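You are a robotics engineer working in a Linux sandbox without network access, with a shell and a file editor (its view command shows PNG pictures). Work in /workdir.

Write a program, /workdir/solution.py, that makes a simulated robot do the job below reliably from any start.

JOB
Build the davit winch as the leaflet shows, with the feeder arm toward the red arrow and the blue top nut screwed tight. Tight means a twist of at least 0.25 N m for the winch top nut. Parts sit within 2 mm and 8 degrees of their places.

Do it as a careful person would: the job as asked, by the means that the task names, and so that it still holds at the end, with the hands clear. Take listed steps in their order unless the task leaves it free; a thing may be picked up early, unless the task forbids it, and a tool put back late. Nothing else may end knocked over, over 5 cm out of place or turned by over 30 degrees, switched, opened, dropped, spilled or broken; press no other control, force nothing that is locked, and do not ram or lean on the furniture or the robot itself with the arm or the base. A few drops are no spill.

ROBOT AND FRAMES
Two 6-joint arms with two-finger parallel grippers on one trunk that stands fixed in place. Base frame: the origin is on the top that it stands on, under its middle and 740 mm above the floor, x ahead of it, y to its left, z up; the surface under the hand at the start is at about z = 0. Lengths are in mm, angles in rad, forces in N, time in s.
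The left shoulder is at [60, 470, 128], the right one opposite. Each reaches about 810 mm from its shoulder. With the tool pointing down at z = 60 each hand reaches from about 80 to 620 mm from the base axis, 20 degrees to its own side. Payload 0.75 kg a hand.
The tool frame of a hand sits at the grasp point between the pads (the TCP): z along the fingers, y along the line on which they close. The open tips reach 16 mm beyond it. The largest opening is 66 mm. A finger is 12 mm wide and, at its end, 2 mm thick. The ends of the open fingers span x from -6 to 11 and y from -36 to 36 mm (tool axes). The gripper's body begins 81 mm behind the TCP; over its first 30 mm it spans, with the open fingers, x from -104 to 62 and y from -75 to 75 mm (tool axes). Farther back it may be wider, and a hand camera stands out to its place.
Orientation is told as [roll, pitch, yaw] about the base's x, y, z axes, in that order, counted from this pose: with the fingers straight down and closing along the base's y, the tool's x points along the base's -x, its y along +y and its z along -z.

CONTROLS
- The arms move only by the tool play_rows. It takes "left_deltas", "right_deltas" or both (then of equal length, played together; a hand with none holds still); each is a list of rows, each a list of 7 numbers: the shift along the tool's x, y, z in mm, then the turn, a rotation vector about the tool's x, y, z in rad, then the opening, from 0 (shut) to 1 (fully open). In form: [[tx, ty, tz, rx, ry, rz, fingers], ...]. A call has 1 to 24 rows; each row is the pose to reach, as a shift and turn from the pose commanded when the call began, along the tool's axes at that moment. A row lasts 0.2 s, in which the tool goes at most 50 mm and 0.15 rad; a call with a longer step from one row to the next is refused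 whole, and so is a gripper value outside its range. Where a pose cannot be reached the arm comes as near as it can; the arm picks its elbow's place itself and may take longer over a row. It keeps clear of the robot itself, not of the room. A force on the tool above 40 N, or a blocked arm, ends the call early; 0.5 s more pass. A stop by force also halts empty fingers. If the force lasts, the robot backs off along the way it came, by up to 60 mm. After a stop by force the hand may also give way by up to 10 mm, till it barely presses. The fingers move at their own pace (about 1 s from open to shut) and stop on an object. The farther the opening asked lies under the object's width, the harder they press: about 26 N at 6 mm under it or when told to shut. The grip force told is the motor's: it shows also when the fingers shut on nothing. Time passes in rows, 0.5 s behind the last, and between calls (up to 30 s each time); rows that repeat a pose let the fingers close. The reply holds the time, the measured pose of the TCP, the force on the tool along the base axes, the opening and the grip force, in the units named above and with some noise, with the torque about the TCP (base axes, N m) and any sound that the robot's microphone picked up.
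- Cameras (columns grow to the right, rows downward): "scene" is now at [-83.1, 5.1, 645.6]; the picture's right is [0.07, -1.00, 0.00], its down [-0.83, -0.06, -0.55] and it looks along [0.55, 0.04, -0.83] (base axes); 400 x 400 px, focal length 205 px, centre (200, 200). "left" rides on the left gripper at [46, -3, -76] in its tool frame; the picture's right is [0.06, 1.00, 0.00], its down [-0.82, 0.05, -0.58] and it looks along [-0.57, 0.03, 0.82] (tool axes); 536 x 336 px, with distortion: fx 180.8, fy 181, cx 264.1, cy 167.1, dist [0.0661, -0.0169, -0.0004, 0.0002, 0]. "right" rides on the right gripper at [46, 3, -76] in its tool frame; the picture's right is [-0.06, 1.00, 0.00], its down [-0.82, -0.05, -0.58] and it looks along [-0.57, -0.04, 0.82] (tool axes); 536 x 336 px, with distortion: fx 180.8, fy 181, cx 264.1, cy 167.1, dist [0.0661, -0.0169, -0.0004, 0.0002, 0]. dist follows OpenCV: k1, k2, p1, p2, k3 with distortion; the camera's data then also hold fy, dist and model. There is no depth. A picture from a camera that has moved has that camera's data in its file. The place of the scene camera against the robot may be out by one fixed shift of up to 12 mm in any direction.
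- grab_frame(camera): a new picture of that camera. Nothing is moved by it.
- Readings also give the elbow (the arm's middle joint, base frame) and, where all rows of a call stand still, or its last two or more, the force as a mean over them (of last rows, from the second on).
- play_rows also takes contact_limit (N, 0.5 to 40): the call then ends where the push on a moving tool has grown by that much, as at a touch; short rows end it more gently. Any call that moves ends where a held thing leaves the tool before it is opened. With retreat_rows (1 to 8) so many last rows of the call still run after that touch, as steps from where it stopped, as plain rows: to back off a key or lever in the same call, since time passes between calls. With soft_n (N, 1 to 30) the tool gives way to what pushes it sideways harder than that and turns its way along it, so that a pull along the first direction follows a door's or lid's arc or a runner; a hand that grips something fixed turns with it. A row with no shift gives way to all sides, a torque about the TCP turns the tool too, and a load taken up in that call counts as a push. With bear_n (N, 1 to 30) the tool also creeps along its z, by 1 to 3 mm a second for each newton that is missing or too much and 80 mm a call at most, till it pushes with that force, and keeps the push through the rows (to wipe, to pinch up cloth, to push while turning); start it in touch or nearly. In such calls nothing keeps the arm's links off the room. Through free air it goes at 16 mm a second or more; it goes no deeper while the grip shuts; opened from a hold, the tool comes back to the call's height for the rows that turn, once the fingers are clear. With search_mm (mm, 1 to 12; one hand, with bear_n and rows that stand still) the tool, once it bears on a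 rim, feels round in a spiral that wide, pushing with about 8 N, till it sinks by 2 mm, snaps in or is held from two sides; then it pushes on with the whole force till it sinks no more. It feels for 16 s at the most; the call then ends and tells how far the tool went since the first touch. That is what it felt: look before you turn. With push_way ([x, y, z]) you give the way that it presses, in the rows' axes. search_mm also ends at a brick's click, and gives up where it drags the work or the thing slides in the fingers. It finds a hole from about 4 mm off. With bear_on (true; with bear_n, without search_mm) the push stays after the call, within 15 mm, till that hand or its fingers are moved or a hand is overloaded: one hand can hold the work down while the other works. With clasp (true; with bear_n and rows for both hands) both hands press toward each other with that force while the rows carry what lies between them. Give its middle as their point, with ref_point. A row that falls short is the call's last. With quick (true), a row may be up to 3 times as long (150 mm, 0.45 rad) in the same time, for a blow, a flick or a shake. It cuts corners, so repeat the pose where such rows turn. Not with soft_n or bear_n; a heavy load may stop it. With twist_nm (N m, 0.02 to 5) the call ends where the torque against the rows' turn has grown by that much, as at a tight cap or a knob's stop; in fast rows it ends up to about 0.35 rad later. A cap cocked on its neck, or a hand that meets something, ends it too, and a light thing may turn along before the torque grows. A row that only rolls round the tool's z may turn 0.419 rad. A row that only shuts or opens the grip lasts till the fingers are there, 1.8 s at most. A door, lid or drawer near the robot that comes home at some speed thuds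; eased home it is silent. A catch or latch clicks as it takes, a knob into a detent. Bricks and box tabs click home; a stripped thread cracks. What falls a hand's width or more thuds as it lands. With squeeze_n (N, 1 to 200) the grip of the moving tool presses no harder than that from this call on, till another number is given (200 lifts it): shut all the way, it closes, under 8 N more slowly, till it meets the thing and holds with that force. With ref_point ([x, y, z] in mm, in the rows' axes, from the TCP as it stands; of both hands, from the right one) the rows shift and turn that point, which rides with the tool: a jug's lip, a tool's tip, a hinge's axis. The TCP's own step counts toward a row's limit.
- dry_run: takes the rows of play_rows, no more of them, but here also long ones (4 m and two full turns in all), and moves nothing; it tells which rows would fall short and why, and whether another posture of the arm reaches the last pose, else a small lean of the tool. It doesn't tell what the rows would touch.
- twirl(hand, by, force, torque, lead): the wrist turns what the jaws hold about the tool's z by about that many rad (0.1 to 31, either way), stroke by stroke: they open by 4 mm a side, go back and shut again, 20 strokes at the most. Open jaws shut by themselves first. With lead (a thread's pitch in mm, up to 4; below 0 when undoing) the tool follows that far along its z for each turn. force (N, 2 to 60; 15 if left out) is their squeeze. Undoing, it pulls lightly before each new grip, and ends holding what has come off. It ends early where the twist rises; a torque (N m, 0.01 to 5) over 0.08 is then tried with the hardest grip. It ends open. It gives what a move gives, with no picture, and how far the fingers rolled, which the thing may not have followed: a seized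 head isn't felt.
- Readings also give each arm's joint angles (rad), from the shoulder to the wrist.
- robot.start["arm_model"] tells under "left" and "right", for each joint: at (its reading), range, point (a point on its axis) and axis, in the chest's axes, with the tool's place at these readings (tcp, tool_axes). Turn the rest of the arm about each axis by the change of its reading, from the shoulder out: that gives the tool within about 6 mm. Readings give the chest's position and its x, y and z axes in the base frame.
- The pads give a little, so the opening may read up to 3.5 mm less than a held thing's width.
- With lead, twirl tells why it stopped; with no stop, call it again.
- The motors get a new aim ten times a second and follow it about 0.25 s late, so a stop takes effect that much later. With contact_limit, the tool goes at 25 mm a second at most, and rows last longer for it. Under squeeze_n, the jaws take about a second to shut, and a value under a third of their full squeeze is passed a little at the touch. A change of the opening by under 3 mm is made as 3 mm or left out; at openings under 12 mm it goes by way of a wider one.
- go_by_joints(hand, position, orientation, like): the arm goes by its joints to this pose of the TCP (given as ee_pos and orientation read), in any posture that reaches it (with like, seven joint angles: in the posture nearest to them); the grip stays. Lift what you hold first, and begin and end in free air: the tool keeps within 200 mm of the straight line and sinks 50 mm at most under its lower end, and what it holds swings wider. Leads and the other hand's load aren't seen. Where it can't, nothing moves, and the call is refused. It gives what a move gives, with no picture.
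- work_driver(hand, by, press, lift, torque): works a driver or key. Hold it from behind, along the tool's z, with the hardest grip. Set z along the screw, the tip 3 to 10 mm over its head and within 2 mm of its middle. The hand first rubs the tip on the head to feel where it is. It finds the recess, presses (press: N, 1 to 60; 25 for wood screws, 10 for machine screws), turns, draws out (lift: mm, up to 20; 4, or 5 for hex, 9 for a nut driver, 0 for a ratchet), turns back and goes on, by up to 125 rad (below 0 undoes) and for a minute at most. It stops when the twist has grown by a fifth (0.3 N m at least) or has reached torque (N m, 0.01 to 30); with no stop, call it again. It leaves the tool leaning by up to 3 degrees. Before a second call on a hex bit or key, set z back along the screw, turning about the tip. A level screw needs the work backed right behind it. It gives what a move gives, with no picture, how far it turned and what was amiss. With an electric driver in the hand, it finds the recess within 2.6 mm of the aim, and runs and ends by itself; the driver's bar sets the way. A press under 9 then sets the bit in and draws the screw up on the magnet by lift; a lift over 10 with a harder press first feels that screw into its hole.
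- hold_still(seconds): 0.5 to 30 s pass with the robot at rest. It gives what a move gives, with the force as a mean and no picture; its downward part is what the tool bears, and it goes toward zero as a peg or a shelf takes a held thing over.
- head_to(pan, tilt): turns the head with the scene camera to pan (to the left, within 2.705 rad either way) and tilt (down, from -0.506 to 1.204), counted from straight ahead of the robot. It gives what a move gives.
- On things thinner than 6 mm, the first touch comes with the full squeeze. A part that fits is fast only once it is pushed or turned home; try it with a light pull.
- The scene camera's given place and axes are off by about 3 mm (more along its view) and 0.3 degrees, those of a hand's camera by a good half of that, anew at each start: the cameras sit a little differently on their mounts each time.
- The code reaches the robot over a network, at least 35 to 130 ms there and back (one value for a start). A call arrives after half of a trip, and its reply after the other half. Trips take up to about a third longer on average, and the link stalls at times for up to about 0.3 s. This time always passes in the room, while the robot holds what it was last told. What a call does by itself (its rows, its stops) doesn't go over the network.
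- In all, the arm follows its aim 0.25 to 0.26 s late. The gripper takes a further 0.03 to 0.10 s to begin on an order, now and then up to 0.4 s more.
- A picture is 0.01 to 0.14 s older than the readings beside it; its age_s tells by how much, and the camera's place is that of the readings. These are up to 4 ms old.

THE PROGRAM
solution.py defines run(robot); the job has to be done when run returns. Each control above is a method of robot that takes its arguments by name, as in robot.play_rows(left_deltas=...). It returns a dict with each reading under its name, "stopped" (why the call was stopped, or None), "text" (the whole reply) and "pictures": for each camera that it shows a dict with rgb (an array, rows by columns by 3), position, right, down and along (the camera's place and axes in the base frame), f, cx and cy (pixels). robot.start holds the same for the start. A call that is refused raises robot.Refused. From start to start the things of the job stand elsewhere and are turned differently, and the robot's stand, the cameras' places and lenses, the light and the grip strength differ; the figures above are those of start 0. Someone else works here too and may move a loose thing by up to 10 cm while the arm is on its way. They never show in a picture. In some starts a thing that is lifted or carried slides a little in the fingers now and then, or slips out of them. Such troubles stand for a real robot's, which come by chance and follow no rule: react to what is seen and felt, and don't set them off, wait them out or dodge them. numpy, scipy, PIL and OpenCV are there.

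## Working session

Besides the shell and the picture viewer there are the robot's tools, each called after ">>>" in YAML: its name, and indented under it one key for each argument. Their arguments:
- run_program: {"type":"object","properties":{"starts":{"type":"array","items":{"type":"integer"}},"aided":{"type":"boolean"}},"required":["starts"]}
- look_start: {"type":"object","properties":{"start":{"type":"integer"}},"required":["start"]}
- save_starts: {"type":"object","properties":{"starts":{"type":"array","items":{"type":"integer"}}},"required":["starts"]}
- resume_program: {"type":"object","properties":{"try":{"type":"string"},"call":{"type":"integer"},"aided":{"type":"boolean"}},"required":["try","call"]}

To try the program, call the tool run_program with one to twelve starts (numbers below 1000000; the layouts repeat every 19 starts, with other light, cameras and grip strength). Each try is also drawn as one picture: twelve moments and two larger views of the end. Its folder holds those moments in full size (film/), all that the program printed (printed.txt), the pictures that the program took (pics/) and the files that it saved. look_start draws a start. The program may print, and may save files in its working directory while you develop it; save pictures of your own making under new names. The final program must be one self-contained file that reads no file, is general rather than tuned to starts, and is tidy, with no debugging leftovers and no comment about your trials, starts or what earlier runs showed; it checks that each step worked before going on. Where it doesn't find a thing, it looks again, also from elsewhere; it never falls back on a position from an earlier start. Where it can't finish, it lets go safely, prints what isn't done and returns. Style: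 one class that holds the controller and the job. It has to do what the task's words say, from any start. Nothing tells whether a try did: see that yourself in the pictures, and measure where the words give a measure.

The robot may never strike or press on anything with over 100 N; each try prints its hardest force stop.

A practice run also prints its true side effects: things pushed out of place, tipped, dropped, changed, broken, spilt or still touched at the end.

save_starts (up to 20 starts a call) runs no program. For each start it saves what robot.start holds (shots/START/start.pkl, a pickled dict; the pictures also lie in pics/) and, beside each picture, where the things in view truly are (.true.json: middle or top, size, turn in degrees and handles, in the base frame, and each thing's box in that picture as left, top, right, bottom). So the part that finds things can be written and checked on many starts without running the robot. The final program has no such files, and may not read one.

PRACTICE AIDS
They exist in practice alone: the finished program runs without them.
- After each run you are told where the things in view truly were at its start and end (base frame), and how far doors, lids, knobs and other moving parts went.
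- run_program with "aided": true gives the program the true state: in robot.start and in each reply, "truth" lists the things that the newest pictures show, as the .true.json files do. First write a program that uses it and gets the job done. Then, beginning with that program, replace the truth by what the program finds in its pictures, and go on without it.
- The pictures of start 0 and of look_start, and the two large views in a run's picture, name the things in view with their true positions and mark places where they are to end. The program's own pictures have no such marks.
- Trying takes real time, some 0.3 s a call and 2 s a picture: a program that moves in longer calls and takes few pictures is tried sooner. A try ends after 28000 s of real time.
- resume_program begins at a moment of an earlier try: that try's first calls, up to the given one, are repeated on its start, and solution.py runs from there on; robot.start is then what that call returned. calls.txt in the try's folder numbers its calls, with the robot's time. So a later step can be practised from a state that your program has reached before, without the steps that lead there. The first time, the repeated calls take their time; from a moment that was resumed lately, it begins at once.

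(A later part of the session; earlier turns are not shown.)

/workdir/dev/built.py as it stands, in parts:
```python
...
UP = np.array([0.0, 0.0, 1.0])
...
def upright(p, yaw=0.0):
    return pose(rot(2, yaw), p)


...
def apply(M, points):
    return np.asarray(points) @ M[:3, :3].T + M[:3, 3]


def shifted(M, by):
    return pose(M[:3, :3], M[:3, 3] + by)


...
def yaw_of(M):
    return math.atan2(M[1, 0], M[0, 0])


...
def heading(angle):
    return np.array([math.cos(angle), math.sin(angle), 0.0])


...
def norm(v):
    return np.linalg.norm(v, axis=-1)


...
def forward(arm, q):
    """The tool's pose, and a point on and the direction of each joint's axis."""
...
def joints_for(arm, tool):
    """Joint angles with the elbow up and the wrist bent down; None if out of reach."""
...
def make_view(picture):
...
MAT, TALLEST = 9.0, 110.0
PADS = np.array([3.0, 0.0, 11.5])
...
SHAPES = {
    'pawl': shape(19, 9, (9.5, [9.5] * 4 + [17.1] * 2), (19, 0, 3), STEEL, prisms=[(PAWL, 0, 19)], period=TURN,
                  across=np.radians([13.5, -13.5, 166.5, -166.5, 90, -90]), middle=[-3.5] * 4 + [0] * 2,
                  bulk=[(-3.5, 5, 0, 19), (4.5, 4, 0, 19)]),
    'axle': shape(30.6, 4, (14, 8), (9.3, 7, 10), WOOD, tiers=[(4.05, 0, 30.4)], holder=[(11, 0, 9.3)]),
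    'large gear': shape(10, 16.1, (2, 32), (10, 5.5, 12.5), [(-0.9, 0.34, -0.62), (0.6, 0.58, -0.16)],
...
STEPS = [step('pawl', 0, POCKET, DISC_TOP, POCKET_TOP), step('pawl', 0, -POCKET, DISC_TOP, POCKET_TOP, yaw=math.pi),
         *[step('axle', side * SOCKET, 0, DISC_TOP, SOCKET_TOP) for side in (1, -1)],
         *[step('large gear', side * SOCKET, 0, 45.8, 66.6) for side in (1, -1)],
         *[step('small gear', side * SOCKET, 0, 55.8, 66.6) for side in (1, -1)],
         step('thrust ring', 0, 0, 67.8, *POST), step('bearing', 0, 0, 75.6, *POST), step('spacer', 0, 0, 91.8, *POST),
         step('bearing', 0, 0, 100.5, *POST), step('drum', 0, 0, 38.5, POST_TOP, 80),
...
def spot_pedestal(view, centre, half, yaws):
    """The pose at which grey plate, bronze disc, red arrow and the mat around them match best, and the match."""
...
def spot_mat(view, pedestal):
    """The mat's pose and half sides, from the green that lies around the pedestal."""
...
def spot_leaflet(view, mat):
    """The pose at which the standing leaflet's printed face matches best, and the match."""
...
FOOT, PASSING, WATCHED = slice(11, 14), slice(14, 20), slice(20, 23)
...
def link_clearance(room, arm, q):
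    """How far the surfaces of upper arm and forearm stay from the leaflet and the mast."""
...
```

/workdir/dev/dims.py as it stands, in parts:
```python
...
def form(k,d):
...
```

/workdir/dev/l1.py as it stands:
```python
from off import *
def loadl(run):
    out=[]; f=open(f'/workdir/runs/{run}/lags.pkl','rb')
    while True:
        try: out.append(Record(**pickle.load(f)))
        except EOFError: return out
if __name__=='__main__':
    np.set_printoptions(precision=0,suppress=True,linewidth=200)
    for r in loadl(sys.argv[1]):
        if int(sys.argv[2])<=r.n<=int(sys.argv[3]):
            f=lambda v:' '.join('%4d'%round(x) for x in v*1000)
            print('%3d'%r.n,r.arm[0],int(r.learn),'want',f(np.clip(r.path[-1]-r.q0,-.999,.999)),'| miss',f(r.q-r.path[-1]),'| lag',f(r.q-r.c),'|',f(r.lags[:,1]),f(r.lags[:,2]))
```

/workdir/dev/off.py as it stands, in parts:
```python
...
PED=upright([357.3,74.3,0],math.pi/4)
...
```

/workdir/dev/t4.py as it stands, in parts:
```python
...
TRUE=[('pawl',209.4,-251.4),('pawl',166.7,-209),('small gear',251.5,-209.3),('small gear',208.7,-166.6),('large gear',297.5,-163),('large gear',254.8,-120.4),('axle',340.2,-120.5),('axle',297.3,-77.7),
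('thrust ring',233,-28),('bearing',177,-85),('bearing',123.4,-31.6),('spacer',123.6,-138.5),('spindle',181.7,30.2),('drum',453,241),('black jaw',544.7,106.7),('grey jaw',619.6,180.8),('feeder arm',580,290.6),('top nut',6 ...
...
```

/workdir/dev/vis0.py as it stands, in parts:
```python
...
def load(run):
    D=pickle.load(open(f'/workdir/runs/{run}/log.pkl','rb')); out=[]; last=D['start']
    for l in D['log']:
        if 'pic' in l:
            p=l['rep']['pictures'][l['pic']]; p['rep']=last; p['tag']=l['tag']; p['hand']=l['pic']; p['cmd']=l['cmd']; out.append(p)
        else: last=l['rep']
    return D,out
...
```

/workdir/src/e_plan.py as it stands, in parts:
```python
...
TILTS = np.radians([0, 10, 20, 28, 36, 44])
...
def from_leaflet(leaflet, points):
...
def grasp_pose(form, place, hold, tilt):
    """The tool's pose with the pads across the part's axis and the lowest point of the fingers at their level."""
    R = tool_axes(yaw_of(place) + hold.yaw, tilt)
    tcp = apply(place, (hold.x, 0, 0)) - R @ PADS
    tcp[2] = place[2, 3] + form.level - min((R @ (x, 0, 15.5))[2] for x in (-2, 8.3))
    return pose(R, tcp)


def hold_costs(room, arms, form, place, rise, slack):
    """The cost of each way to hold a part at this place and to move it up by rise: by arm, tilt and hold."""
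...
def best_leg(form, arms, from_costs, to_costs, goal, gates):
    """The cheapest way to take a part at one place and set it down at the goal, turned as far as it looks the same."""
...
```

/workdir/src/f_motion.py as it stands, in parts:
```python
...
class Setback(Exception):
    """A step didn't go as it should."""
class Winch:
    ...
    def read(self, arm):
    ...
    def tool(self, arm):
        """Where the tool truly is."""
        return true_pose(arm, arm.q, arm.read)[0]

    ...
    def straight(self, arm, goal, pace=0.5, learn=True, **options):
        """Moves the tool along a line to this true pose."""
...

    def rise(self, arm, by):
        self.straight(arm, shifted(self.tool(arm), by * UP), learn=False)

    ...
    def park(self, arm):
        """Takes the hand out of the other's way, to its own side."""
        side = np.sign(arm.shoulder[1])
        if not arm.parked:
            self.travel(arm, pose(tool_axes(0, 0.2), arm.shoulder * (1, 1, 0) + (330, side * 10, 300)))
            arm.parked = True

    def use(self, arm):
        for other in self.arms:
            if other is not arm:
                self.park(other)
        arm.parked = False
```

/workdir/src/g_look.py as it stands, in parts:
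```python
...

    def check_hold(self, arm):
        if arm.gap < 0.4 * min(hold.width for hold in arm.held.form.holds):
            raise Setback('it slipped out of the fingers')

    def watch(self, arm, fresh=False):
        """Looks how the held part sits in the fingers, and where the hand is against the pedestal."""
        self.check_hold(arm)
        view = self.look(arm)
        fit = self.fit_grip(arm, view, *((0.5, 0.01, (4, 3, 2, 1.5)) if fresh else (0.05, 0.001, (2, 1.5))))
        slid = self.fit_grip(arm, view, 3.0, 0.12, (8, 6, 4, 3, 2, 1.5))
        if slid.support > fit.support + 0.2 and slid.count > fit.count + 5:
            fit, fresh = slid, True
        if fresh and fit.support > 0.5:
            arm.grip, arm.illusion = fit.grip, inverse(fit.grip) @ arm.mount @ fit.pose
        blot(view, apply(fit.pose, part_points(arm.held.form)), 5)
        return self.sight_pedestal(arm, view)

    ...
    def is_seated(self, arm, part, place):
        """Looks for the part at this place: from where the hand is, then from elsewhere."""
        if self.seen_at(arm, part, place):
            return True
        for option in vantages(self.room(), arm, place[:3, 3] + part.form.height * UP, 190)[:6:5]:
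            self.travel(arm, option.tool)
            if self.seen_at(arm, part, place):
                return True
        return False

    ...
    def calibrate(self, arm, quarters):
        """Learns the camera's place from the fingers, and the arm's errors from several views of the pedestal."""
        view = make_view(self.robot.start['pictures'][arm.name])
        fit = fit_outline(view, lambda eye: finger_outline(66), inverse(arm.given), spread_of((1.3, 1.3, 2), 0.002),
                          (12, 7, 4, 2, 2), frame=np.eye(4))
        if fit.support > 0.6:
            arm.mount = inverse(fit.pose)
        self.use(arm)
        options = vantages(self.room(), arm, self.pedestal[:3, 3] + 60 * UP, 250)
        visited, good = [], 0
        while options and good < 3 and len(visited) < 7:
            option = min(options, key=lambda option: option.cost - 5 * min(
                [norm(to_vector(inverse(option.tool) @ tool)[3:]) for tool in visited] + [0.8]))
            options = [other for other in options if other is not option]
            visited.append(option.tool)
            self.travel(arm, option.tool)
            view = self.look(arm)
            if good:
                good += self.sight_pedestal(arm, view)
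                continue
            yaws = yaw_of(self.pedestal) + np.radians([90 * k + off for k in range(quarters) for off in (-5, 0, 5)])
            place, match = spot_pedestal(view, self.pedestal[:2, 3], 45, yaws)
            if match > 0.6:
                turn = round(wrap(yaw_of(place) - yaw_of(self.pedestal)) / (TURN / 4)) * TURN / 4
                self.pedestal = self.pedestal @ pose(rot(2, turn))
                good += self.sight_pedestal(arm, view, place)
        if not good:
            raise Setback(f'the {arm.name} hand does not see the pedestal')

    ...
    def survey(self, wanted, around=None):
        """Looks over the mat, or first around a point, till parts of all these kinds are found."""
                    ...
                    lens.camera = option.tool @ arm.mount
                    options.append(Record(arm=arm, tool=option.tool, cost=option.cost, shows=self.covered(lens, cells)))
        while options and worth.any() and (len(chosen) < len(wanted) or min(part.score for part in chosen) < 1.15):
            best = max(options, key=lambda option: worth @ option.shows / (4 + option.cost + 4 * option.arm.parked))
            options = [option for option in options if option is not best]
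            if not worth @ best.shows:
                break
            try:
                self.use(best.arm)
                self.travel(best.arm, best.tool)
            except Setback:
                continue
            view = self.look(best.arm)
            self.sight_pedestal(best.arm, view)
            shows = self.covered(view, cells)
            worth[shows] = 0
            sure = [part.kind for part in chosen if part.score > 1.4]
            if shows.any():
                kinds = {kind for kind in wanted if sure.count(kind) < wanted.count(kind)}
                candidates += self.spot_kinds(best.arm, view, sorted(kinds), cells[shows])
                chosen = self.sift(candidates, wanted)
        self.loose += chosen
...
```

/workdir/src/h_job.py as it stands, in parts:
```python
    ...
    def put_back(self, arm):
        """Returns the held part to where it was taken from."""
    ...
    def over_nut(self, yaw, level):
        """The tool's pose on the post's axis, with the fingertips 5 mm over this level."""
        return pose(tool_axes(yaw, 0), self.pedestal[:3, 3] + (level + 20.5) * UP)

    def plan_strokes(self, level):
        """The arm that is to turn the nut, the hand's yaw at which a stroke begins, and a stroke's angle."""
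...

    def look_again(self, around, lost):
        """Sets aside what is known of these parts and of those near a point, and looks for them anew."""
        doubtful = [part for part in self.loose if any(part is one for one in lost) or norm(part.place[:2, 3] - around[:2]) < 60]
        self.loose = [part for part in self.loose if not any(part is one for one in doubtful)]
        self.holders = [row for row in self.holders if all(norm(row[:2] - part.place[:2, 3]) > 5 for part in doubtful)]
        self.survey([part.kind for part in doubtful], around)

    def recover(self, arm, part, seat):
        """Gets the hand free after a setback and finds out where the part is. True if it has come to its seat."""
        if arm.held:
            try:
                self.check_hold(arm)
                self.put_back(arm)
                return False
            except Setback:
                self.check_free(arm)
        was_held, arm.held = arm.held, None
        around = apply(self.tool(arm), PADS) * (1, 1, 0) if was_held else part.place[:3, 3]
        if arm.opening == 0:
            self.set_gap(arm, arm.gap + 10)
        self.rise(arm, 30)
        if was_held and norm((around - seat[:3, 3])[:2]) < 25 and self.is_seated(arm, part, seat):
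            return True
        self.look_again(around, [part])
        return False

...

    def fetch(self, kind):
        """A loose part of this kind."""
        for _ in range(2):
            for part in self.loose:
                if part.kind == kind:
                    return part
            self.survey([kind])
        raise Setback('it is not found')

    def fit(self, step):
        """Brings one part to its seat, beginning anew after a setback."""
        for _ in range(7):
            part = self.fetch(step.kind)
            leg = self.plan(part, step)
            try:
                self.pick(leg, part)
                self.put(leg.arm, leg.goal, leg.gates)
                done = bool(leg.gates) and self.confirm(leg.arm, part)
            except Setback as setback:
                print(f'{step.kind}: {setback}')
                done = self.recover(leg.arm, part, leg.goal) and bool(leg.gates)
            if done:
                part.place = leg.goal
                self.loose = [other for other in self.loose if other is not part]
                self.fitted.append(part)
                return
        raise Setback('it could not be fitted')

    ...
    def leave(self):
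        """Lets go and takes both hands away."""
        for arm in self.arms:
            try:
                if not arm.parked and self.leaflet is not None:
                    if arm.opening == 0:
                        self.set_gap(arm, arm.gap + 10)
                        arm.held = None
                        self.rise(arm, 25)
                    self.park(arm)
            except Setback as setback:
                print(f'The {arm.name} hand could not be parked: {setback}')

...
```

```bash
cd /workdir; cat > dev/ed.py <<'E'
def sub(f,a,b):
    f='/workdir/'+f; s=open(f).read(); assert s.count(a)==1,(f,a,s.count(a)); open(f,'w').write(s.replace(a,b))
def between(f,a,b,new):
    f='/workdir/'+f; s=open(f).read(); i=s.index(a); j=s.index(b,i) if b else len(s); open(f,'w').write(s[:i]+new+s[j:])
E
cd dev; python3 - <<'E'
from ed import *
h='src/h_job.py'; g='src/g_look.py'
between(h,"    def recover(self","    def fetch(",'''    def recover(self, leg, part):
        """Gets the hand free after a setback and finds out where the part is. True if it has come to its seat."""
        arm = leg.arm
        if self.holds(arm):
            try:
                self.put_back(arm)
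                return False
            except Setback:
                if self.holds(arm):
                    raise
        around = apply(self.tool(arm), PADS) * (1, 1, 0) if arm.held else part.place[:3, 3] * (1, 1, 0)
        self.let_go(arm)
        if leg.gates and norm((around - leg.goal[:3, 3])[:2]) < 25 and self.is_seated(arm, part, leg.goal):
            return True
        self.look_again(around, part)
        return False

''')
between(h,"    def look_again(","    def recover(",'''    def look_again(self, around, lost):
        """Sets aside what is known of the lost part and of those near a point, and looks for them anew."""
        doubtful = [part for part in self.loose if part is lost or norm(part.place[:2, 3] - around[:2]) < 60]
        self.loose = [part for part in self.loose if not any(part is one for one in doubtful)]
        self.holders = [row for row in self.holders if all(norm(row[:2] - part.place[:2, 3]) > 5 for part in doubtful)]
        self.survey([part.kind for part in doubtful], around)

    def let_go(self, arm):
        if arm.opening == 0:
            self.set_gap(arm, arm.gap + 10)
        arm.held = None
        self.rise(arm, 30)

''')
sub(h,"self.recover(leg.arm, part, leg.goal) and bool(leg.gates)","self.recover(leg, part)")
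between(h,"                if not arm.parked and self.leaflet","            except Setback as setback:\n                print(f'The {arm",'''                if arm.opening == 0:
                    self.let_go(arm)
                if self.leaflet is not None:
                    self.park(arm)
''')
between(g,"    def check_hold(","    def watch(",'''    def holds(self, arm):
        return arm.held is not None and arm.gap > 0.4 * min(hold.width for hold in arm.held.form.holds)

    def check_hold(self, arm):
        if not self.holds(arm):
            raise Setback('it slipped out of the fingers')

''')
sub(g,"""            self.travel(arm, option.tool)
            if self.seen_at(arm, part, place):
                return True
""","""            if self.try_travel(arm, option.tool) and self.seen_at(arm, part, place):
                return True
""")
sub(g,"""            try:
                self.use(best.arm)
                self.travel(best.arm, best.tool)
            except Setback:
                continue
""","""            if not self.try_travel(best.arm, best.tool):
                continue
""")
sub(g,"""            self.travel(arm, option.tool)
            view = self.look(arm)
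            if good:""","""            if not self.try_travel(arm, option.tool):
                continue
            view = self.look(arm)
            if good:""")
sub(g,"""        self.use(arm)
        options = vantages""","""        options = vantages""")
sub('src/f_motion.py',"    def rise(self",'''    def try_travel(self, arm, goal):
        try:
            self.use(arm)
            self.travel(arm, goal)
        except Setback:
            return False
        return True

    def rise(self''')
E
cat > p2.py <<'E'
from off import *
from built import *
import built
from t4 import TRUE
class R: Refused=KeyError
class Stub(Winch):
    def regain(s,arm): pass
    def play(s,arm,poses,**k): arm.command=poses[-1]; return True
    def follow(s,arm,path,pace=1.,learn=True,**k):
        room=s.room(arm.held)
        for q in path: s.minlink=min(s.minlink,link_clearance(room,arm,q))
        s.dist+=np.abs(np.diff(np.vstack([arm.q,path]),axis=0)).max(1).sum()
        arm.q=np.array(path[-1]); arm.command=arm.read=forward(arm,arm.q)[0]; return True
    def nudge(s,arm,goal,point,learn=True): return s.straight(arm,goal)
    def set_gap(s,arm,gap): arm.opening=gap; arm.gap=gap or s.width-1.5
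    def look(s,arm): return None
    def sight_pedestal(s,*a): return True
    def spot_again(s,*a): return True
    def follow_part(s,*a): pass
    def watch(s,*a,**k): pass
    def seen_at(s,*a): return True
    def lower(s,arm,goal,level,free=False): super().lower(arm,goal,max(level,goal[2,3]),free)
    def travel(s,arm,goal):
        t=time.time(); super().travel(arm,goal); s.slow=max(s.slow,time.time()-t)
    def plan(s,part,step):
        l=super().plan(part,step); s.width=l.hold.width
        s.txt.append('%s%s:%s%.0f/%.1f'%('' if l.gates else 'RELAY ',part.kind[:5],l.arm.name[0],np.degrees(l.tilt),l.cost)); return l
    def recover(s,leg,part): s.failed=(leg,part); raise Setback('stub')
def mk(n,rng=None):
    r=R(); r.start=pickle.load(open(f'/workdir/shots/{n}/start.pkl','rb')); w=Stub(r)
    v=make_view(r.start['pictures']['scene']); M,m=spot_pedestal(v,(350,0),300,np.radians([45])); w.mat=spot_mat(v,M); L,_=spot_leaflet(v,w.mat)
    off=np.r_[rng.uniform(-10,10,2),0] if rng else np.zeros(3)
    w.leaflet=shifted(L,PED[:3,3]-M[:3,3]+off); w.pedestal=shifted(PED,off); w.floor=MAT
    for a in w.arms: a.errors[FOOT]=off
    for k,x,y in TRUE:
        f=SHAPES[k]; w.loose.append(Record(kind=k,form=f,holder=f.holder,place=upright(np.array([x,y,f.rests])+off,math.pi/4)))
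    w.txt=[]; w.minlink=99; w.dist=0; w.slow=0
    return w
if __name__=='__main__':
  for n in map(int,sys.argv[1:]):
    t=time.time(); w=mk(n,np.random.default_rng(n))
    for a in w.arms: w.park(a)
    try:
        for st in STEPS: w.fit(st)
        a,y,k=w.plan_strokes(159); w.use(a); w.travel(a,w.over_nut(y,184)); w.txt.append('stroke %s %.1f'%(a.name,k)); w.leave()
    except Setback as e: w.txt.append('FAIL %s'%e)
    print(n,w.leaflet[:2,3].round(),'link %.0f dist %.0f slow %.1f t %.0f'%(w.minlink,w.dist,w.slow,time.time()-t),' '.join(w.txt),flush=True)
E
python3 build.py; ls ../shots; timeout 550 python3 p2.py 0 1 4 8
```

```text
0
1
11
13
14
15
16
2
3
4
5
6
7
8
9
0 [195. 258.] link 4 dist 83 slow 0.4 t 42 pawl:r36/5.5 RELAY pawl:r10/9.6 pawl:r36/4.6 axle:l44/5.8 axle:r20/1.1 RELAY large:r28/9.5 large:l36/3.6 large:r28/0.7 RELAY small:r10/10.3 small:l28/5.3 small:r20/3.8 thrus:r28/1.0 beari:r28/2.5 space:r28/4.1 beari:r28/2.8 drum:l10/0.0 black:l36/1.9 grey :l36/2.8 FAIL no hold is found
1 [150. 258.] link 84 dist 16 slow 0.2 t 6 pawl:r36/5.5 RELAY pawl:r10/9.6 pawl:r36/4.6 FAIL no hold is found
4 [203. 280.] link 95 dist 16 slow 0.3 t 10 pawl:r36/5.5 RELAY pawl:r10/9.6 pawl:r36/4.6 FAIL no hold is found
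8 [153. 260.] link 56 dist 16 slow 0.3 t 8 pawl:r36/5.5 RELAY pawl:r10/9.6 pawl:r36/4.6 FAIL no hold is found
```

```bash
cd /workdir/dev; cat > p3.py <<'E'
from p2 import *
np.set_printoptions(precision=1,suppress=True,linewidth=200)
for n in map(int,sys.argv[1:]):
    w=mk(n); print(n,w.leaflet[:2,3],np.degrees(yaw_of(w.leaflet)))
    for st in STEPS:
        part=[p for p in w.loose if p.kind==st.kind][0]; f=part.form; room=w.room(part); goal=PED@st.seat
        A=hold_costs(room,w.arms,f,part.place,20,12); B=hold_costs(room,w.arms,f,goal,st.gates[0]-st.seat[2,3],5); l=best_leg(f,w.arms,A,B,goal,())
        a=w.arms[0]; lk=[]
        for pl in(part.place,goal):
            qs=[joints_for(a,grasp_pose(f,pl,Record(yaw=math.atan2(*(pl[:3,3]-a.shoulder)[1::-1])-yaw_of(pl),x=0),t)) for t in TILTS[[0,2,4]]]; lk.append([q is not None and round(link_clearance(room,a,q)) for q in qs])
        print('%-11s'%st.kind,'%.1f'%l.cost,l.arm.name[0],'from',*A.min(2),'to',*B.min(2),*lk)
        w.loose.pop([p is part for p in w.loose].index(True)); part.place=goal; w.fitted.append(part)
E
python3 p3.py 0 1; grep -h PLAN ../runs/014_start{1,3,0,8}/log.txt | cut -c1-90
```

```text
0 [191.8 262.2] 44.2812484135764
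pawl        5.5 r from [inf inf inf inf inf inf] [0.1 0.  0.3 0.6 0.8 1.2] to [inf inf 3.2 3.9 4.  4.4] [inf inf inf inf 3.7 4.2] [False, False, False] [38, 30, 2]
pawl        inf l from [inf inf inf inf inf inf] [0.1 0.  0.3 0.6 0.8 1.1] to [inf inf inf inf inf inf] [inf inf inf inf 3.8 inf] [False, False, -25] [0, 36, 27]
axle        5.8 l from [inf inf inf inf inf 3.6] [0.1 0.  0.1 0.4 0.8 1.1] to [inf inf 1.2 1.3 1.8 2.2] [inf inf inf inf inf inf] [False, -58, -8] [31, 38, 18]
axle        1.1 r from [inf inf 1.9 0.7 0.9 2. ] [0.1 0.  0.1 0.4 0.7 1.1] to [inf inf 1.2 1.4 1.8 2.9] [inf inf 1.  1.2 1.6 2.1] [False, 5, 17] [26, 37, 19]
large gear  inf l from [inf inf inf inf inf inf] [0.1 0.  0.2 0.5 0.8 1.1] to [inf inf 1.  0.9 1.3 1.8] [inf inf inf inf inf inf] [False, False, -28] [31, 38, 18]
large gear  1.0 r from [inf inf inf 3.1 2.1 2.8] [0.1 0.  0.2 0.5 0.8 1.1] to [inf inf 2.1 0.9 1.6 2.8] [inf inf 0.8 0.6 1.1 1.7] [False, -17, 4] [25, 37, 18]
small gear  inf l from [inf inf inf inf inf inf] [0.1 0.  0.3 0.5 0.8 1.1] to [inf inf 3.6 3.9 4.3 4.8] [inf inf inf inf inf inf] [False, False, -56] [32, 41, 21]
small gear  3.8 r from [inf inf inf inf inf inf] [0.1 0.  0.3 0.5 0.8 1.1] to [inf inf 3.6 3.9 4.3 5.2] [inf inf 3.5 3.6 4.1 4.6] [False, -54, -10] [27, 39, 22]
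thrust ring 1.0 r from [2.3 0.5 1.9 1.8 1.3 inf] [0.1 0.  0.1 0.4 0.7 1.1] to [inf 3.9 0.5 0.7 1.1 1.6] [inf inf inf 0.6 0.9 1.4] [3, 18, 5] [32, 44, 25]
bearing     2.5 r from [inf inf 1.7 1.4 1.4 inf] [0.1 0.  0.2 0.5 0.8 1.1] to [1.8 1.8 1.8 2.  2.5 3. ] [inf inf inf 2.  2.2 2.8] [-28, 5, 2] [33, 47, 28]
spacer      4.1 r from [inf inf inf inf inf inf] [0.1 0.  0.3 0.5 0.8 1.1] to [3.3 3.3 3.4 3.5 4.  4.5] [inf inf inf 3.5 3.8 4.3] [False, -23, -9] [35, 51, 34]
bearing     2.8 r from [3.  2.2 1.7 inf inf inf] [0.1 0.  0.1 0.5 0.9 1.3] to [2.2 2.  2.2 2.3 2.8 3.4] [inf inf inf 2.4 2.6 3.1] [-1, 1, -22] [37, 55, 38]
drum        0.0 l from [0.1 0.  0.  0.3 0.7 1.1] [inf inf inf inf inf inf] to [1.3 0.  0.  0.2 0.6 1.1] [inf inf inf inf 0.4 0.9] [44, 36, 7] [37, 54, 37]
black jaw   1.9 l from [inf inf inf 1.6 1.  1.8] [inf inf inf inf inf inf] to [0.5 0.4 0.4 0.6 0.9 1.5] [inf inf inf 0.6 0.8 1.3] [False, -11, 20] [39, 61, 46]
grey jaw    2.8 l from [inf inf inf inf 2.  2.7] [inf inf inf inf inf inf] to [0.4 0.3 0.4 0.5 0.8 1.4] [inf inf inf 0.6 0.8 1.2] [False, -31, 8] [40, 65, 52]
feeder arm  inf l from [inf 1.2 0.2 0.3 0.7 1.4] [inf inf inf inf inf inf] to [inf inf inf inf inf inf] [inf inf inf inf inf inf] [-9, 22, 15] [40, 68, 56]
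spindle     3.3 l from [0.1 0.  0.  0.2 0.7 1.1] [0.1 0.  0.  0.2 0.6 1.1] to [inf 3.3 3.4 3.6 3.9 4.5] [inf inf inf inf 4.3 4.2] [44, 37, 7] [41, 74, 64]
top nut     inf l from [inf inf inf inf inf inf] [inf inf inf inf inf inf] to [0.1 0.  0.  0.2 0.4 0.9] [inf inf inf 0.3 0.4 0.7] [False, -59, -12] [41, 73, 64]
1 [149.5 248.7] 45.678380058082205
pawl        5.5 r from [inf inf inf inf inf inf] [0.1 0.  0.3 0.6 0.8 1.2] to [inf inf 3.2 3.7 3.9 4.4] [inf inf inf inf 3.7 4.2] [False, False, False] [36, 41, 16]
pawl        inf l from [inf inf inf inf inf inf] [0.1 0.  0.3 0.6 0.8 1.1] to [inf inf inf inf inf inf] [inf inf inf inf 3.8 inf] [False, False, -38] [-17, 33, 39]
axle        inf l from [inf inf inf inf inf inf] [0.1 0.  0.1 0.4 0.8 1.1] to [inf inf 1.2 1.3 1.8 2.3] [inf inf inf inf inf inf] [False, -61, -23] [15, 48, 31]
axle        1.1 r from [inf inf inf 2.  1.1 1.8] [0.1 0.  0.1 0.4 0.7 1.1] to [inf inf 1.2 1.4 1.8 2.3] [inf inf 1.  1.2 1.6 2.1] [False, -11, 17] [10, 47, 31]
large gear  inf l from [inf inf inf inf inf inf] [0.1 0.  0.2 0.5 0.8 1.1] to [inf inf 1.  0.9 1.3 1.8] [inf inf inf inf inf inf] [False, False, -42] [14, 48, 31]
large gear  1.0 r from [inf inf inf inf 3.4 3.3] [0.1 0.  0.2 0.5 0.8 1.1] to [inf inf 2.2 1.  1.4 2.1] [inf inf 0.8 0.6 1.1 1.7] [False, -31, 2] [9, 46, 31]
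small gear  inf l from [inf inf inf inf inf inf] [0.1 0.  0.3 0.5 0.8 1.1] to [inf inf 3.6 3.9 4.3 4.8] [inf inf inf inf inf inf] [False, False, -60] [16, 50, 33]
small gear  3.8 r from [inf inf inf inf inf inf] [0.1 0.  0.3 0.5 0.8 1.1] to [inf inf 3.6 3.9 4.3 4.8] [inf inf 3.5 3.6 4.1 4.6] [False, -62, -15] [11, 48, 33]
thrust ring 1.0 r from [inf 0.7 1.7 4.  3.9 inf] [0.1 0.  0.1 0.4 0.7 1.1] to [inf 3.9 0.5 0.7 1.1 1.6] [inf inf inf 0.6 0.9 1.4] [-11, 28, 18] [17, 52, 36]
bearing     2.4 l from [inf inf 0.5 1.  1.2 inf] [0.1 0.  0.2 0.5 0.8 1.1] to [2.  1.8 1.8 2.  2.5 3. ] [inf inf inf 2.  2.2 2.8] [-41, 14, 14] [18, 55, 39]
spacer      4.1 r from [inf inf inf inf 2.4 3. ] [0.1 0.  0.3 0.5 0.8 1.1] to [3.4 3.3 3.4 3.5 4.  4.5] [inf inf inf 3.6 3.8 4.3] [False, -10, 1] [20, 59, 44]
bearing     2.8 r from [1.5 1.1 1.1 inf inf inf] [0.1 0.  0.1 0.5 0.9 1.3] to [2.3 2.  2.2 2.3 2.8 3.4] [inf inf inf 2.4 2.6 3.1] [7, 12, -8] [22, 61, 47]
drum        0.0 l from [0.1 0.  0.  0.3 0.7 1.1] [inf inf inf inf inf inf] to [3.2 0.  0.  0.2 0.6 1.1] [inf inf inf inf 0.4 0.9] [46, 47, 21] [21, 61, 47]
black jaw   4.4 l from [inf inf inf inf 3.5 3.8] [inf inf inf inf inf inf] to [0.6 0.4 0.4 0.6 0.9 1.5] [inf inf inf 0.6 0.8 1.3] [False, -28, 2] [23, 67, 55]
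grey jaw    inf l from [inf inf inf inf inf inf] [inf inf inf inf inf inf] to [0.5 0.3 0.4 0.5 0.8 1.4] [inf inf inf 0.6 0.8 1.2] [False, -47, -10] [24, 70, 60]
feeder arm  inf l from [inf inf 0.5 0.3 0.7 1.3] [inf inf inf inf inf inf] to [inf inf inf inf inf inf] [inf inf inf inf inf inf] [-27, 27, 29] [24, 72, 63]
spindle     3.3 l from [0.1 0.  0.  0.2 0.7 1.1] [0.1 0.  0.  0.2 0.6 1.1] to [inf 3.3 3.4 3.6 3.9 4.5] [inf inf inf inf 4.3 4.2] [50, 45, 18] [23, 75, 70]
top nut     inf l from [inf inf inf inf inf inf] [inf inf inf inf inf inf] to [0.2 0.  0.  0.2 0.4 0.9] [inf inf inf 0.3 0.4 0.7] [False, -73, -29] [23, 75, 70]
  27   74 PLAN pawl right cost 5.0 tilt 36.0 yaw 31.0 31.7 to [326. 101.  36.] 0.2s
  55  110 PLAN pawl right cost 0.0 tilt 10.0 yaw 58.4 58.4 to [118. -89.   9.] 4.4s
  76  138 PLAN pawl right cost 4.6 tilt 36.0 yaw -121.6 58.7 to [377.  49.  36.] 0.4s
  78  142 PLAN axle left cost 1.5 tilt 28.0 yaw -70.0 -74.8 to [377. 101.  36.] 2.4s
 104  178 PLAN axle right cost 1.2 tilt 20.0 yaw 30.0 65.2 to [326.  49.  36.] 1.8s
 134  216 PLAN large gear left cost 1.6 tilt 36.0 yaw -47.9 -115.6 to [377. 101.  45.] 1.1
 164  259 PLAN large gear right cost 0.7 tilt 28.0 yaw 154.8 64.4 to [326.  49.  45.] 1.2s
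 195  302 PLAN small gear left cost 6.7 tilt 44.0 yaw -65.7 -131.0 to [377. 101.  55.] 0.7
 223  342 PLAN small gear right cost 3.8 tilt 20.0 yaw -0.5 65.4 to [326.  49.  55.] 0.5s
  31   86 PLAN pawl right cost 5.0 tilt 36.0 yaw 31.0 31.5 to [337. 100.  36.] 0.3s
  36   99 PLAN pawl right cost 0.1 tilt 10.0 yaw 32.9 122.9 to [ 180. -138.    9.] 4.3s
  57  127 PLAN pawl right cost 4.6 tilt 36.0 yaw -30.1 58.5 to [388.  49.  36.] 0.3s
  83  160 PLAN axle left cost 1.6 tilt 28.0 yaw -60.0 -75.0 to [389. 100.  36.] 1.9s
 112  218 PLAN axle right cost 1.2 tilt 20.0 yaw 30.0 65.0 to [337.  49.  36.] 2.6s
 140  256 PLAN large gear right cost 0.0 tilt 10.0 yaw 42.0 87.0 to [ 94. -86.   9.] 4.2s
 161  284 PLAN large gear left cost 0.8 tilt 28.0 yaw -138.0 -115.7 to [389. 100.  45.] 1.
 202  337 PLAN large gear right cost 0.7 tilt 28.0 yaw -48.3 64.3 to [337.  49.  45.] 0.7s
 232  376 PLAN small gear right cost 0.0 tilt 10.0 yaw 64.9 64.9 to [128. -86.   9.] 2.2s
 244  394 PLAN small gear right cost 3.8 tilt 20.0 yaw -0.1 65.2 to [337.  49.  55.] 0.5s
  31   97 PLAN thrust ring left cost 0.7 tilt 20.0 yaw -150.0 -54.4 to [359.  86.  67.] 2.
  68  144 PLAN bearing left cost 2.0 tilt 20.0 yaw -80.0 -54.4 to [359.  86.  74.] 2.1s
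 109  191 PLAN spacer right cost 4.8 tilt 28.0 yaw -170.0 65.6 to [359.  86.  90.] 2.2s
 140  246 PLAN bearing left cost 2.1 tilt 10.0 yaw -100.0 -54.4 to [359.  86.  99.] 2.3s
 143  256 PLAN drum left cost 0.0 tilt 10.0 yaw -30.0 -54.4 to [359.  86.  36.] 1.5s
 180  298 PLAN jaw left cost 0.7 tilt 28.0 yaw -40.0 -54.4 to [359.  86. 115.] 0.8s
 217  339 PLAN jaw left cost 1.5 tilt 36.0 yaw -40.0 -64.4 to [359.  86. 128.] 0.9s
  27   73 PLAN thrust ring left cost 0.9 tilt 20.0 yaw -20.0 -55.1 to [356.  79.  67.] 3.1
  31   85 PLAN bearing left cost 2.0 tilt 20.0 yaw -80.0 -55.1 to [356.  79.  74.] 2.2s
  65  137 PLAN spacer left cost 4.6 tilt 28.0 yaw -100.0 -55.1 to [356.  79.  90.] 1.7s
 110  188 PLAN bearing left cost 2.1 tilt 0.0 yaw -150.0 -55.1 to [356.  79.  99.] 2.5s
 147  235 PLAN drum left cost 0.0 tilt 10.0 yaw -30.0 -55.1 to [356.  79.  36.] 1.6s
 185  279 PLAN jaw left cost 1.3 tilt 28.0 yaw -40.0 -55.1 to [356.  79. 115.] 1.0s
 226  323 PLAN jaw left cost 2.1 tilt 36.0 yaw -30.0 -65.1 to [356.  79. 128.] 0.7s
```

```bash
cd /workdir/dev; cat > k1.py <<'E'
from l1 import *
np.set_printoptions(precision=0,suppress=True,linewidth=200)
def boxc(room,arm,q,hw,toelbow):
    _,pts,axes=forward(arm,q); shoulder,elbow,wrist=pts[1:4]+arm.errors[FOOT]
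    corner=shoulder+arm.upper*math.cos(arm.bend)*(math.sin(q[1])*heading(q[0])+math.cos(q[1])*UP)
    sh=np.linspace(.05,1,60)[:,None]; e=elbow if toelbow else corner
    return min(from_leaflet(room.leaflet,shoulder+sh*(e-shoulder)+s*hw*axes[1]).min() for s in(-1,0,1))
for run in [d.split('/')[-1] for d in sorted(glob.glob('/workdir/runs/01[0-4]*'))]:
    fs=sorted(glob.glob(f'/workdir/runs/{run}/st/*.pkl'))
    if not fs or not glob.glob(f'/workdir/runs/{run}/lags.pkl'): continue
    n,d=pickle.load(open(fs[-1],'rb')); a=d['arms'][0]; room=Record(leaflet=d['leaflet']); R=[]
    for r in loadl(run):
        if r.arm!='left': continue
        R.append((boxc(room,a,r.q,50,1),boxc(room,a,r.q,50,0),boxc(room,a,r.q,0,1),boxc(room,a,r.q,0,0),r.n,np.degrees(r.q[:2]),(r.q-r.c)[:3]*1000,r.F))
    print(run,d['leaflet'][:2,3],np.degrees(yaw_of(d['leaflet'])).round(1),a.errors[FOOT],a.errors[:2]*1000)
    seen=set()
    for x in sorted(R,key=lambda x:x[0]):
        key=round(x[5][0]/6)
        if x[0]<45 and (key not in seen or run=='014_start4' and 145<x[4]<184): seen.add(key); print('   elbow-box %.0f corner-box %.0f elbow-line %.0f corner-line %.0f'%x[:4],*x[4:])
E
python3 k1.py; ls ../runs/014_start4/film; grep -i leaflet ../shots/4/pics/*.true.json | head -3; python3 -c "
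import json;d=json.load(open('/workdir/shots/4/pics/000_scene.true.json'));print([t['name'] for t in (d if isinstance(d,list) else d.get('things',d))])"
```

```text
014_start0 [191. 272.] 44.3 [-7.  8. -0.] [13. -1.]
   elbow-box 8 corner-box 52 elbow-line 17 corner-line 63 38 [-63.  41.] [  0.  -7. -13.] [-2.3, 6.5, 6.4]
   elbow-box 12 corner-box 55 elbow-line 24 corner-line 69 220 [-24.  40.] [ -3.  -3. -13.] [2.2, 0.2, 4.3]
   elbow-box 14 corner-box 59 elbow-line 19 corner-line 65 187 [-36.  39.] [-4. -3. -3.] [-4.7, 3.4, 1.6]
   elbow-box 19 corner-box 62 elbow-line 29 corner-line 74 32 [-63.  38.] [ -3.  -3. -12.] [1.1, -3.1, 4.4]
   elbow-box 23 corner-box 65 elbow-line 39 corner-line 83 22 [-19.  37.] [2. 3. 0.] [-15.2, 5.6, -4.0]
   elbow-box 30 corner-box 70 elbow-line 50 corner-line 93 75 [-77.  36.] [ -2.  -1. -12.] [-0.9, -0.3, 3.6]
014_start1 [142. 250.] 45.7 [-8. -0. -2.] [16. -0.]
   elbow-box -3 corner-box 32 elbow-line 14 corner-line 56 201 [-81.  42.] [ 2. -6.  2.] [0.1, -0.9, 3.3]
   elbow-box 6 corner-box 46 elbow-line 20 corner-line 61 86 [-67.  36.] [ 1. -3. -7.] [-0.2, 1.0, 3.9]
   elbow-box 10 corner-box 49 elbow-line 25 corner-line 66 24 [-19.  35.] [ 3. -4.  5.] [-16.3, 5.5, -4.5]
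   elbow-box 15 corner-box 56 elbow-line 23 corner-line 64 218 [-33.  34.] [  2. -15.  -1.] [-2.6, 3.8, 6.7]
   elbow-box 40 corner-box 80 elbow-line 46 corner-line 86 159 [-36.  27.] [ -0. -13.   2.] [-6.1, 5.2, 6.8]
014_start14 [202. 296.] 39.9 [-5.  1.  0.] [11.  5.]
   elbow-box 15 corner-box 54 elbow-line 33 corner-line 75 34 [-20.  37.] [ 1.  1. -9.] [2.0, -0.3, 2.9]
014_start3 [146. 246.] 48.9 [-0. -2. -0.] [4. 5.]
   elbow-box 3 corner-box 40 elbow-line 19 corner-line 59 91 [-68.  36.] [-1. -6. -2.] [0.3, -1.0, 3.3]
   elbow-box 4 corner-box 40 elbow-line 27 corner-line 66 174 [-78.  38.] [  2.  20. -10.] [0.8, -0.9, -1.4]
   elbow-box 38 corner-box 75 elbow-line 49 corner-line 88 26 [-25.  26.] [ 8. -1.  3.] [-11.9, 6.8, -3.5]
   elbow-box 39 corner-box 79 elbow-line 41 corner-line 81 193 [-38.  27.] [-0. -9.  1.] [-0.5, 1.1, 3.2]
014_start4 [197. 271.] 38.4 [15. -3. -0.] [-4.  5.]
   elbow-box -11 corner-box 22 elbow-line 1 corner-line 44 171 [-88.  47.] [  6. -38.   8.] [-1.0, 13.6, 9.0]
   elbow-box -11 corner-box 22 elbow-line 1 corner-line 44 169 [-88.  47.] [  7. -32.   1.] [0.2, 14.0, 7.6]
   elbow-box -7 corner-box 22 elbow-line 1 corner-line 45 173 [-88.  47.] [0. 0. 0.] [0.1, 10.2, 0.5]
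   elbow-box -7 corner-box 23 elbow-line 1 corner-line 45 175 [-88.  47.] [ 1. -2. -9.] [0.1, -1.0, 3.1]
   elbow-box -7 corner-box 23 elbow-line 1 corner-line 45 177 [-88.  47.] [ 3. -3. -6.] [-0.3, -1.7, 4.4]
   elbow-box -7 corner-box 23 elbow-line 1 corner-line 46 179 [-88.  47.] [ 3. -5. -7.] [-1.2, -0.5, 4.5]
   elbow-box -7 corner-box 27 elbow-line 5 corner-line 50 182 [-88.  46.] [ 3. 17. 17.] [-0.3, 3.0, -4.5]
   elbow-box -7 corner-box 23 elbow-line 1 corner-line 45 167 [-88.  47.] [  8. -23.  -4.] [0.8, 9.9, 5.7]
   elbow-box -7 corner-box 26 elbow-line 4 corner-line 48 165 [-88.  46.] [  7. -15.   2.] [0.8, 9.0, 3.0]
   elbow-box -2 corner-box 36 elbow-line 12 corner-line 56 145 [-21.  42.] [ -2.  -2. -13.] [0.5, -0.7, 4.8]
   elbow-box -2 corner-box 34 elbow-line 10 corner-line 54 152 [-21.  43.] [-1. 29.  8.] [1.5, -0.8, -6.5]
   elbow-box -2 corner-box 32 elbow-line 8 corner-line 52 147 [-21.  43.] [ -3.  -2. -11.] [0.4, 1.1, 3.9]
   elbow-box -2 corner-box 31 elbow-line 6 corner-line 51 149 [-21.  44.] [ -3.  -2. -11.] [0.8, -0.4, 3.8]
   elbow-box 7 corner-box 48 elbow-line 21 corner-line 64 34 [-76.  38.] [-3. 30. -8.] [5.0, -22.5, 4.1]
   elbow-box 13 corner-box 53 elbow-line 28 corner-line 70 159 [-76.  37.] [ -0. -12.  -3.] [1.8, -1.7, 7.0]
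   elbow-box 13 corner-box 54 elbow-line 26 corner-line 69 42 [-74.  37.] [ 1. -1.  8.] [-5.3, 15.4, -3.4]
   elbow-box 15 corner-box 55 elbow-line 30 corner-line 72 157 [-77.  36.] [ -1.  -5. -10.] [0.0, -1.5, 4.1]
   elbow-box 22 corner-box 61 elbow-line 38 corner-line 79 155 [-77.  35.] [-2. -8. -2.] [-0.1, -1.5, 3.2]
   elbow-box 23 corner-box 62 elbow-line 38 corner-line 80 163 [-76.  34.] [ 0. 18. 13.] [-0.1, -0.7, -6.4]
   elbow-box 44 corner-box 86 elbow-line 45 corner-line 87 200 [-53.  30.] [  1. -23.  23.] [-2.8, 4.9, -1.3]
014_start8 [149. 249.] 45.2 [-1.  1. -0.] [-15.   4.]
   elbow-box -1 corner-box 39 elbow-line 9 corner-line 52 231 [-26.  39.] [-3. -3. -5.] [-6.2, 2.4, 2.5]
   elbow-box 1 corner-box 38 elbow-line 20 corner-line 61 74 [-80.  41.] [-1.  2. -6.] [-2.0, 12.7, 0.3]
   elbow-box 5 corner-box 46 elbow-line 10 corner-line 53 194 [-35.  38.] [-4. -8.  3.] [0.8, -0.6, 3.1]
   elbow-box 18 corner-box 53 elbow-line 41 corner-line 80 117 [-82.  36.] [ 0. -3. -4.] [-0.5, 5.1, 2.0]
   elbow-box 35 corner-box 76 elbow-line 40 corner-line 81 122 [-52.  30.] [ -2.  26. -11.] [11.6, -15.9, 5.5]
00_0s.png
01_13s.png
02_34s.png
03_64s.png
04_90s.png
05_110s.png
06_139s.png
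07_180s.png
08_219s.png
09_275s.png
10_329s.png
11_394s.png
['gear axle', 'large winch gear', 'small winch gear', 'gear axle', 'large winch gear', 'small winch gear', 'thrust ring', 'roller bearing', 'bearing spacer', 'roller bearing', 'winch drum', 'black tailing jaw', 'grey tailing jaw', 'line feeder arm', 'winch spindle', 'winch top nut']
```

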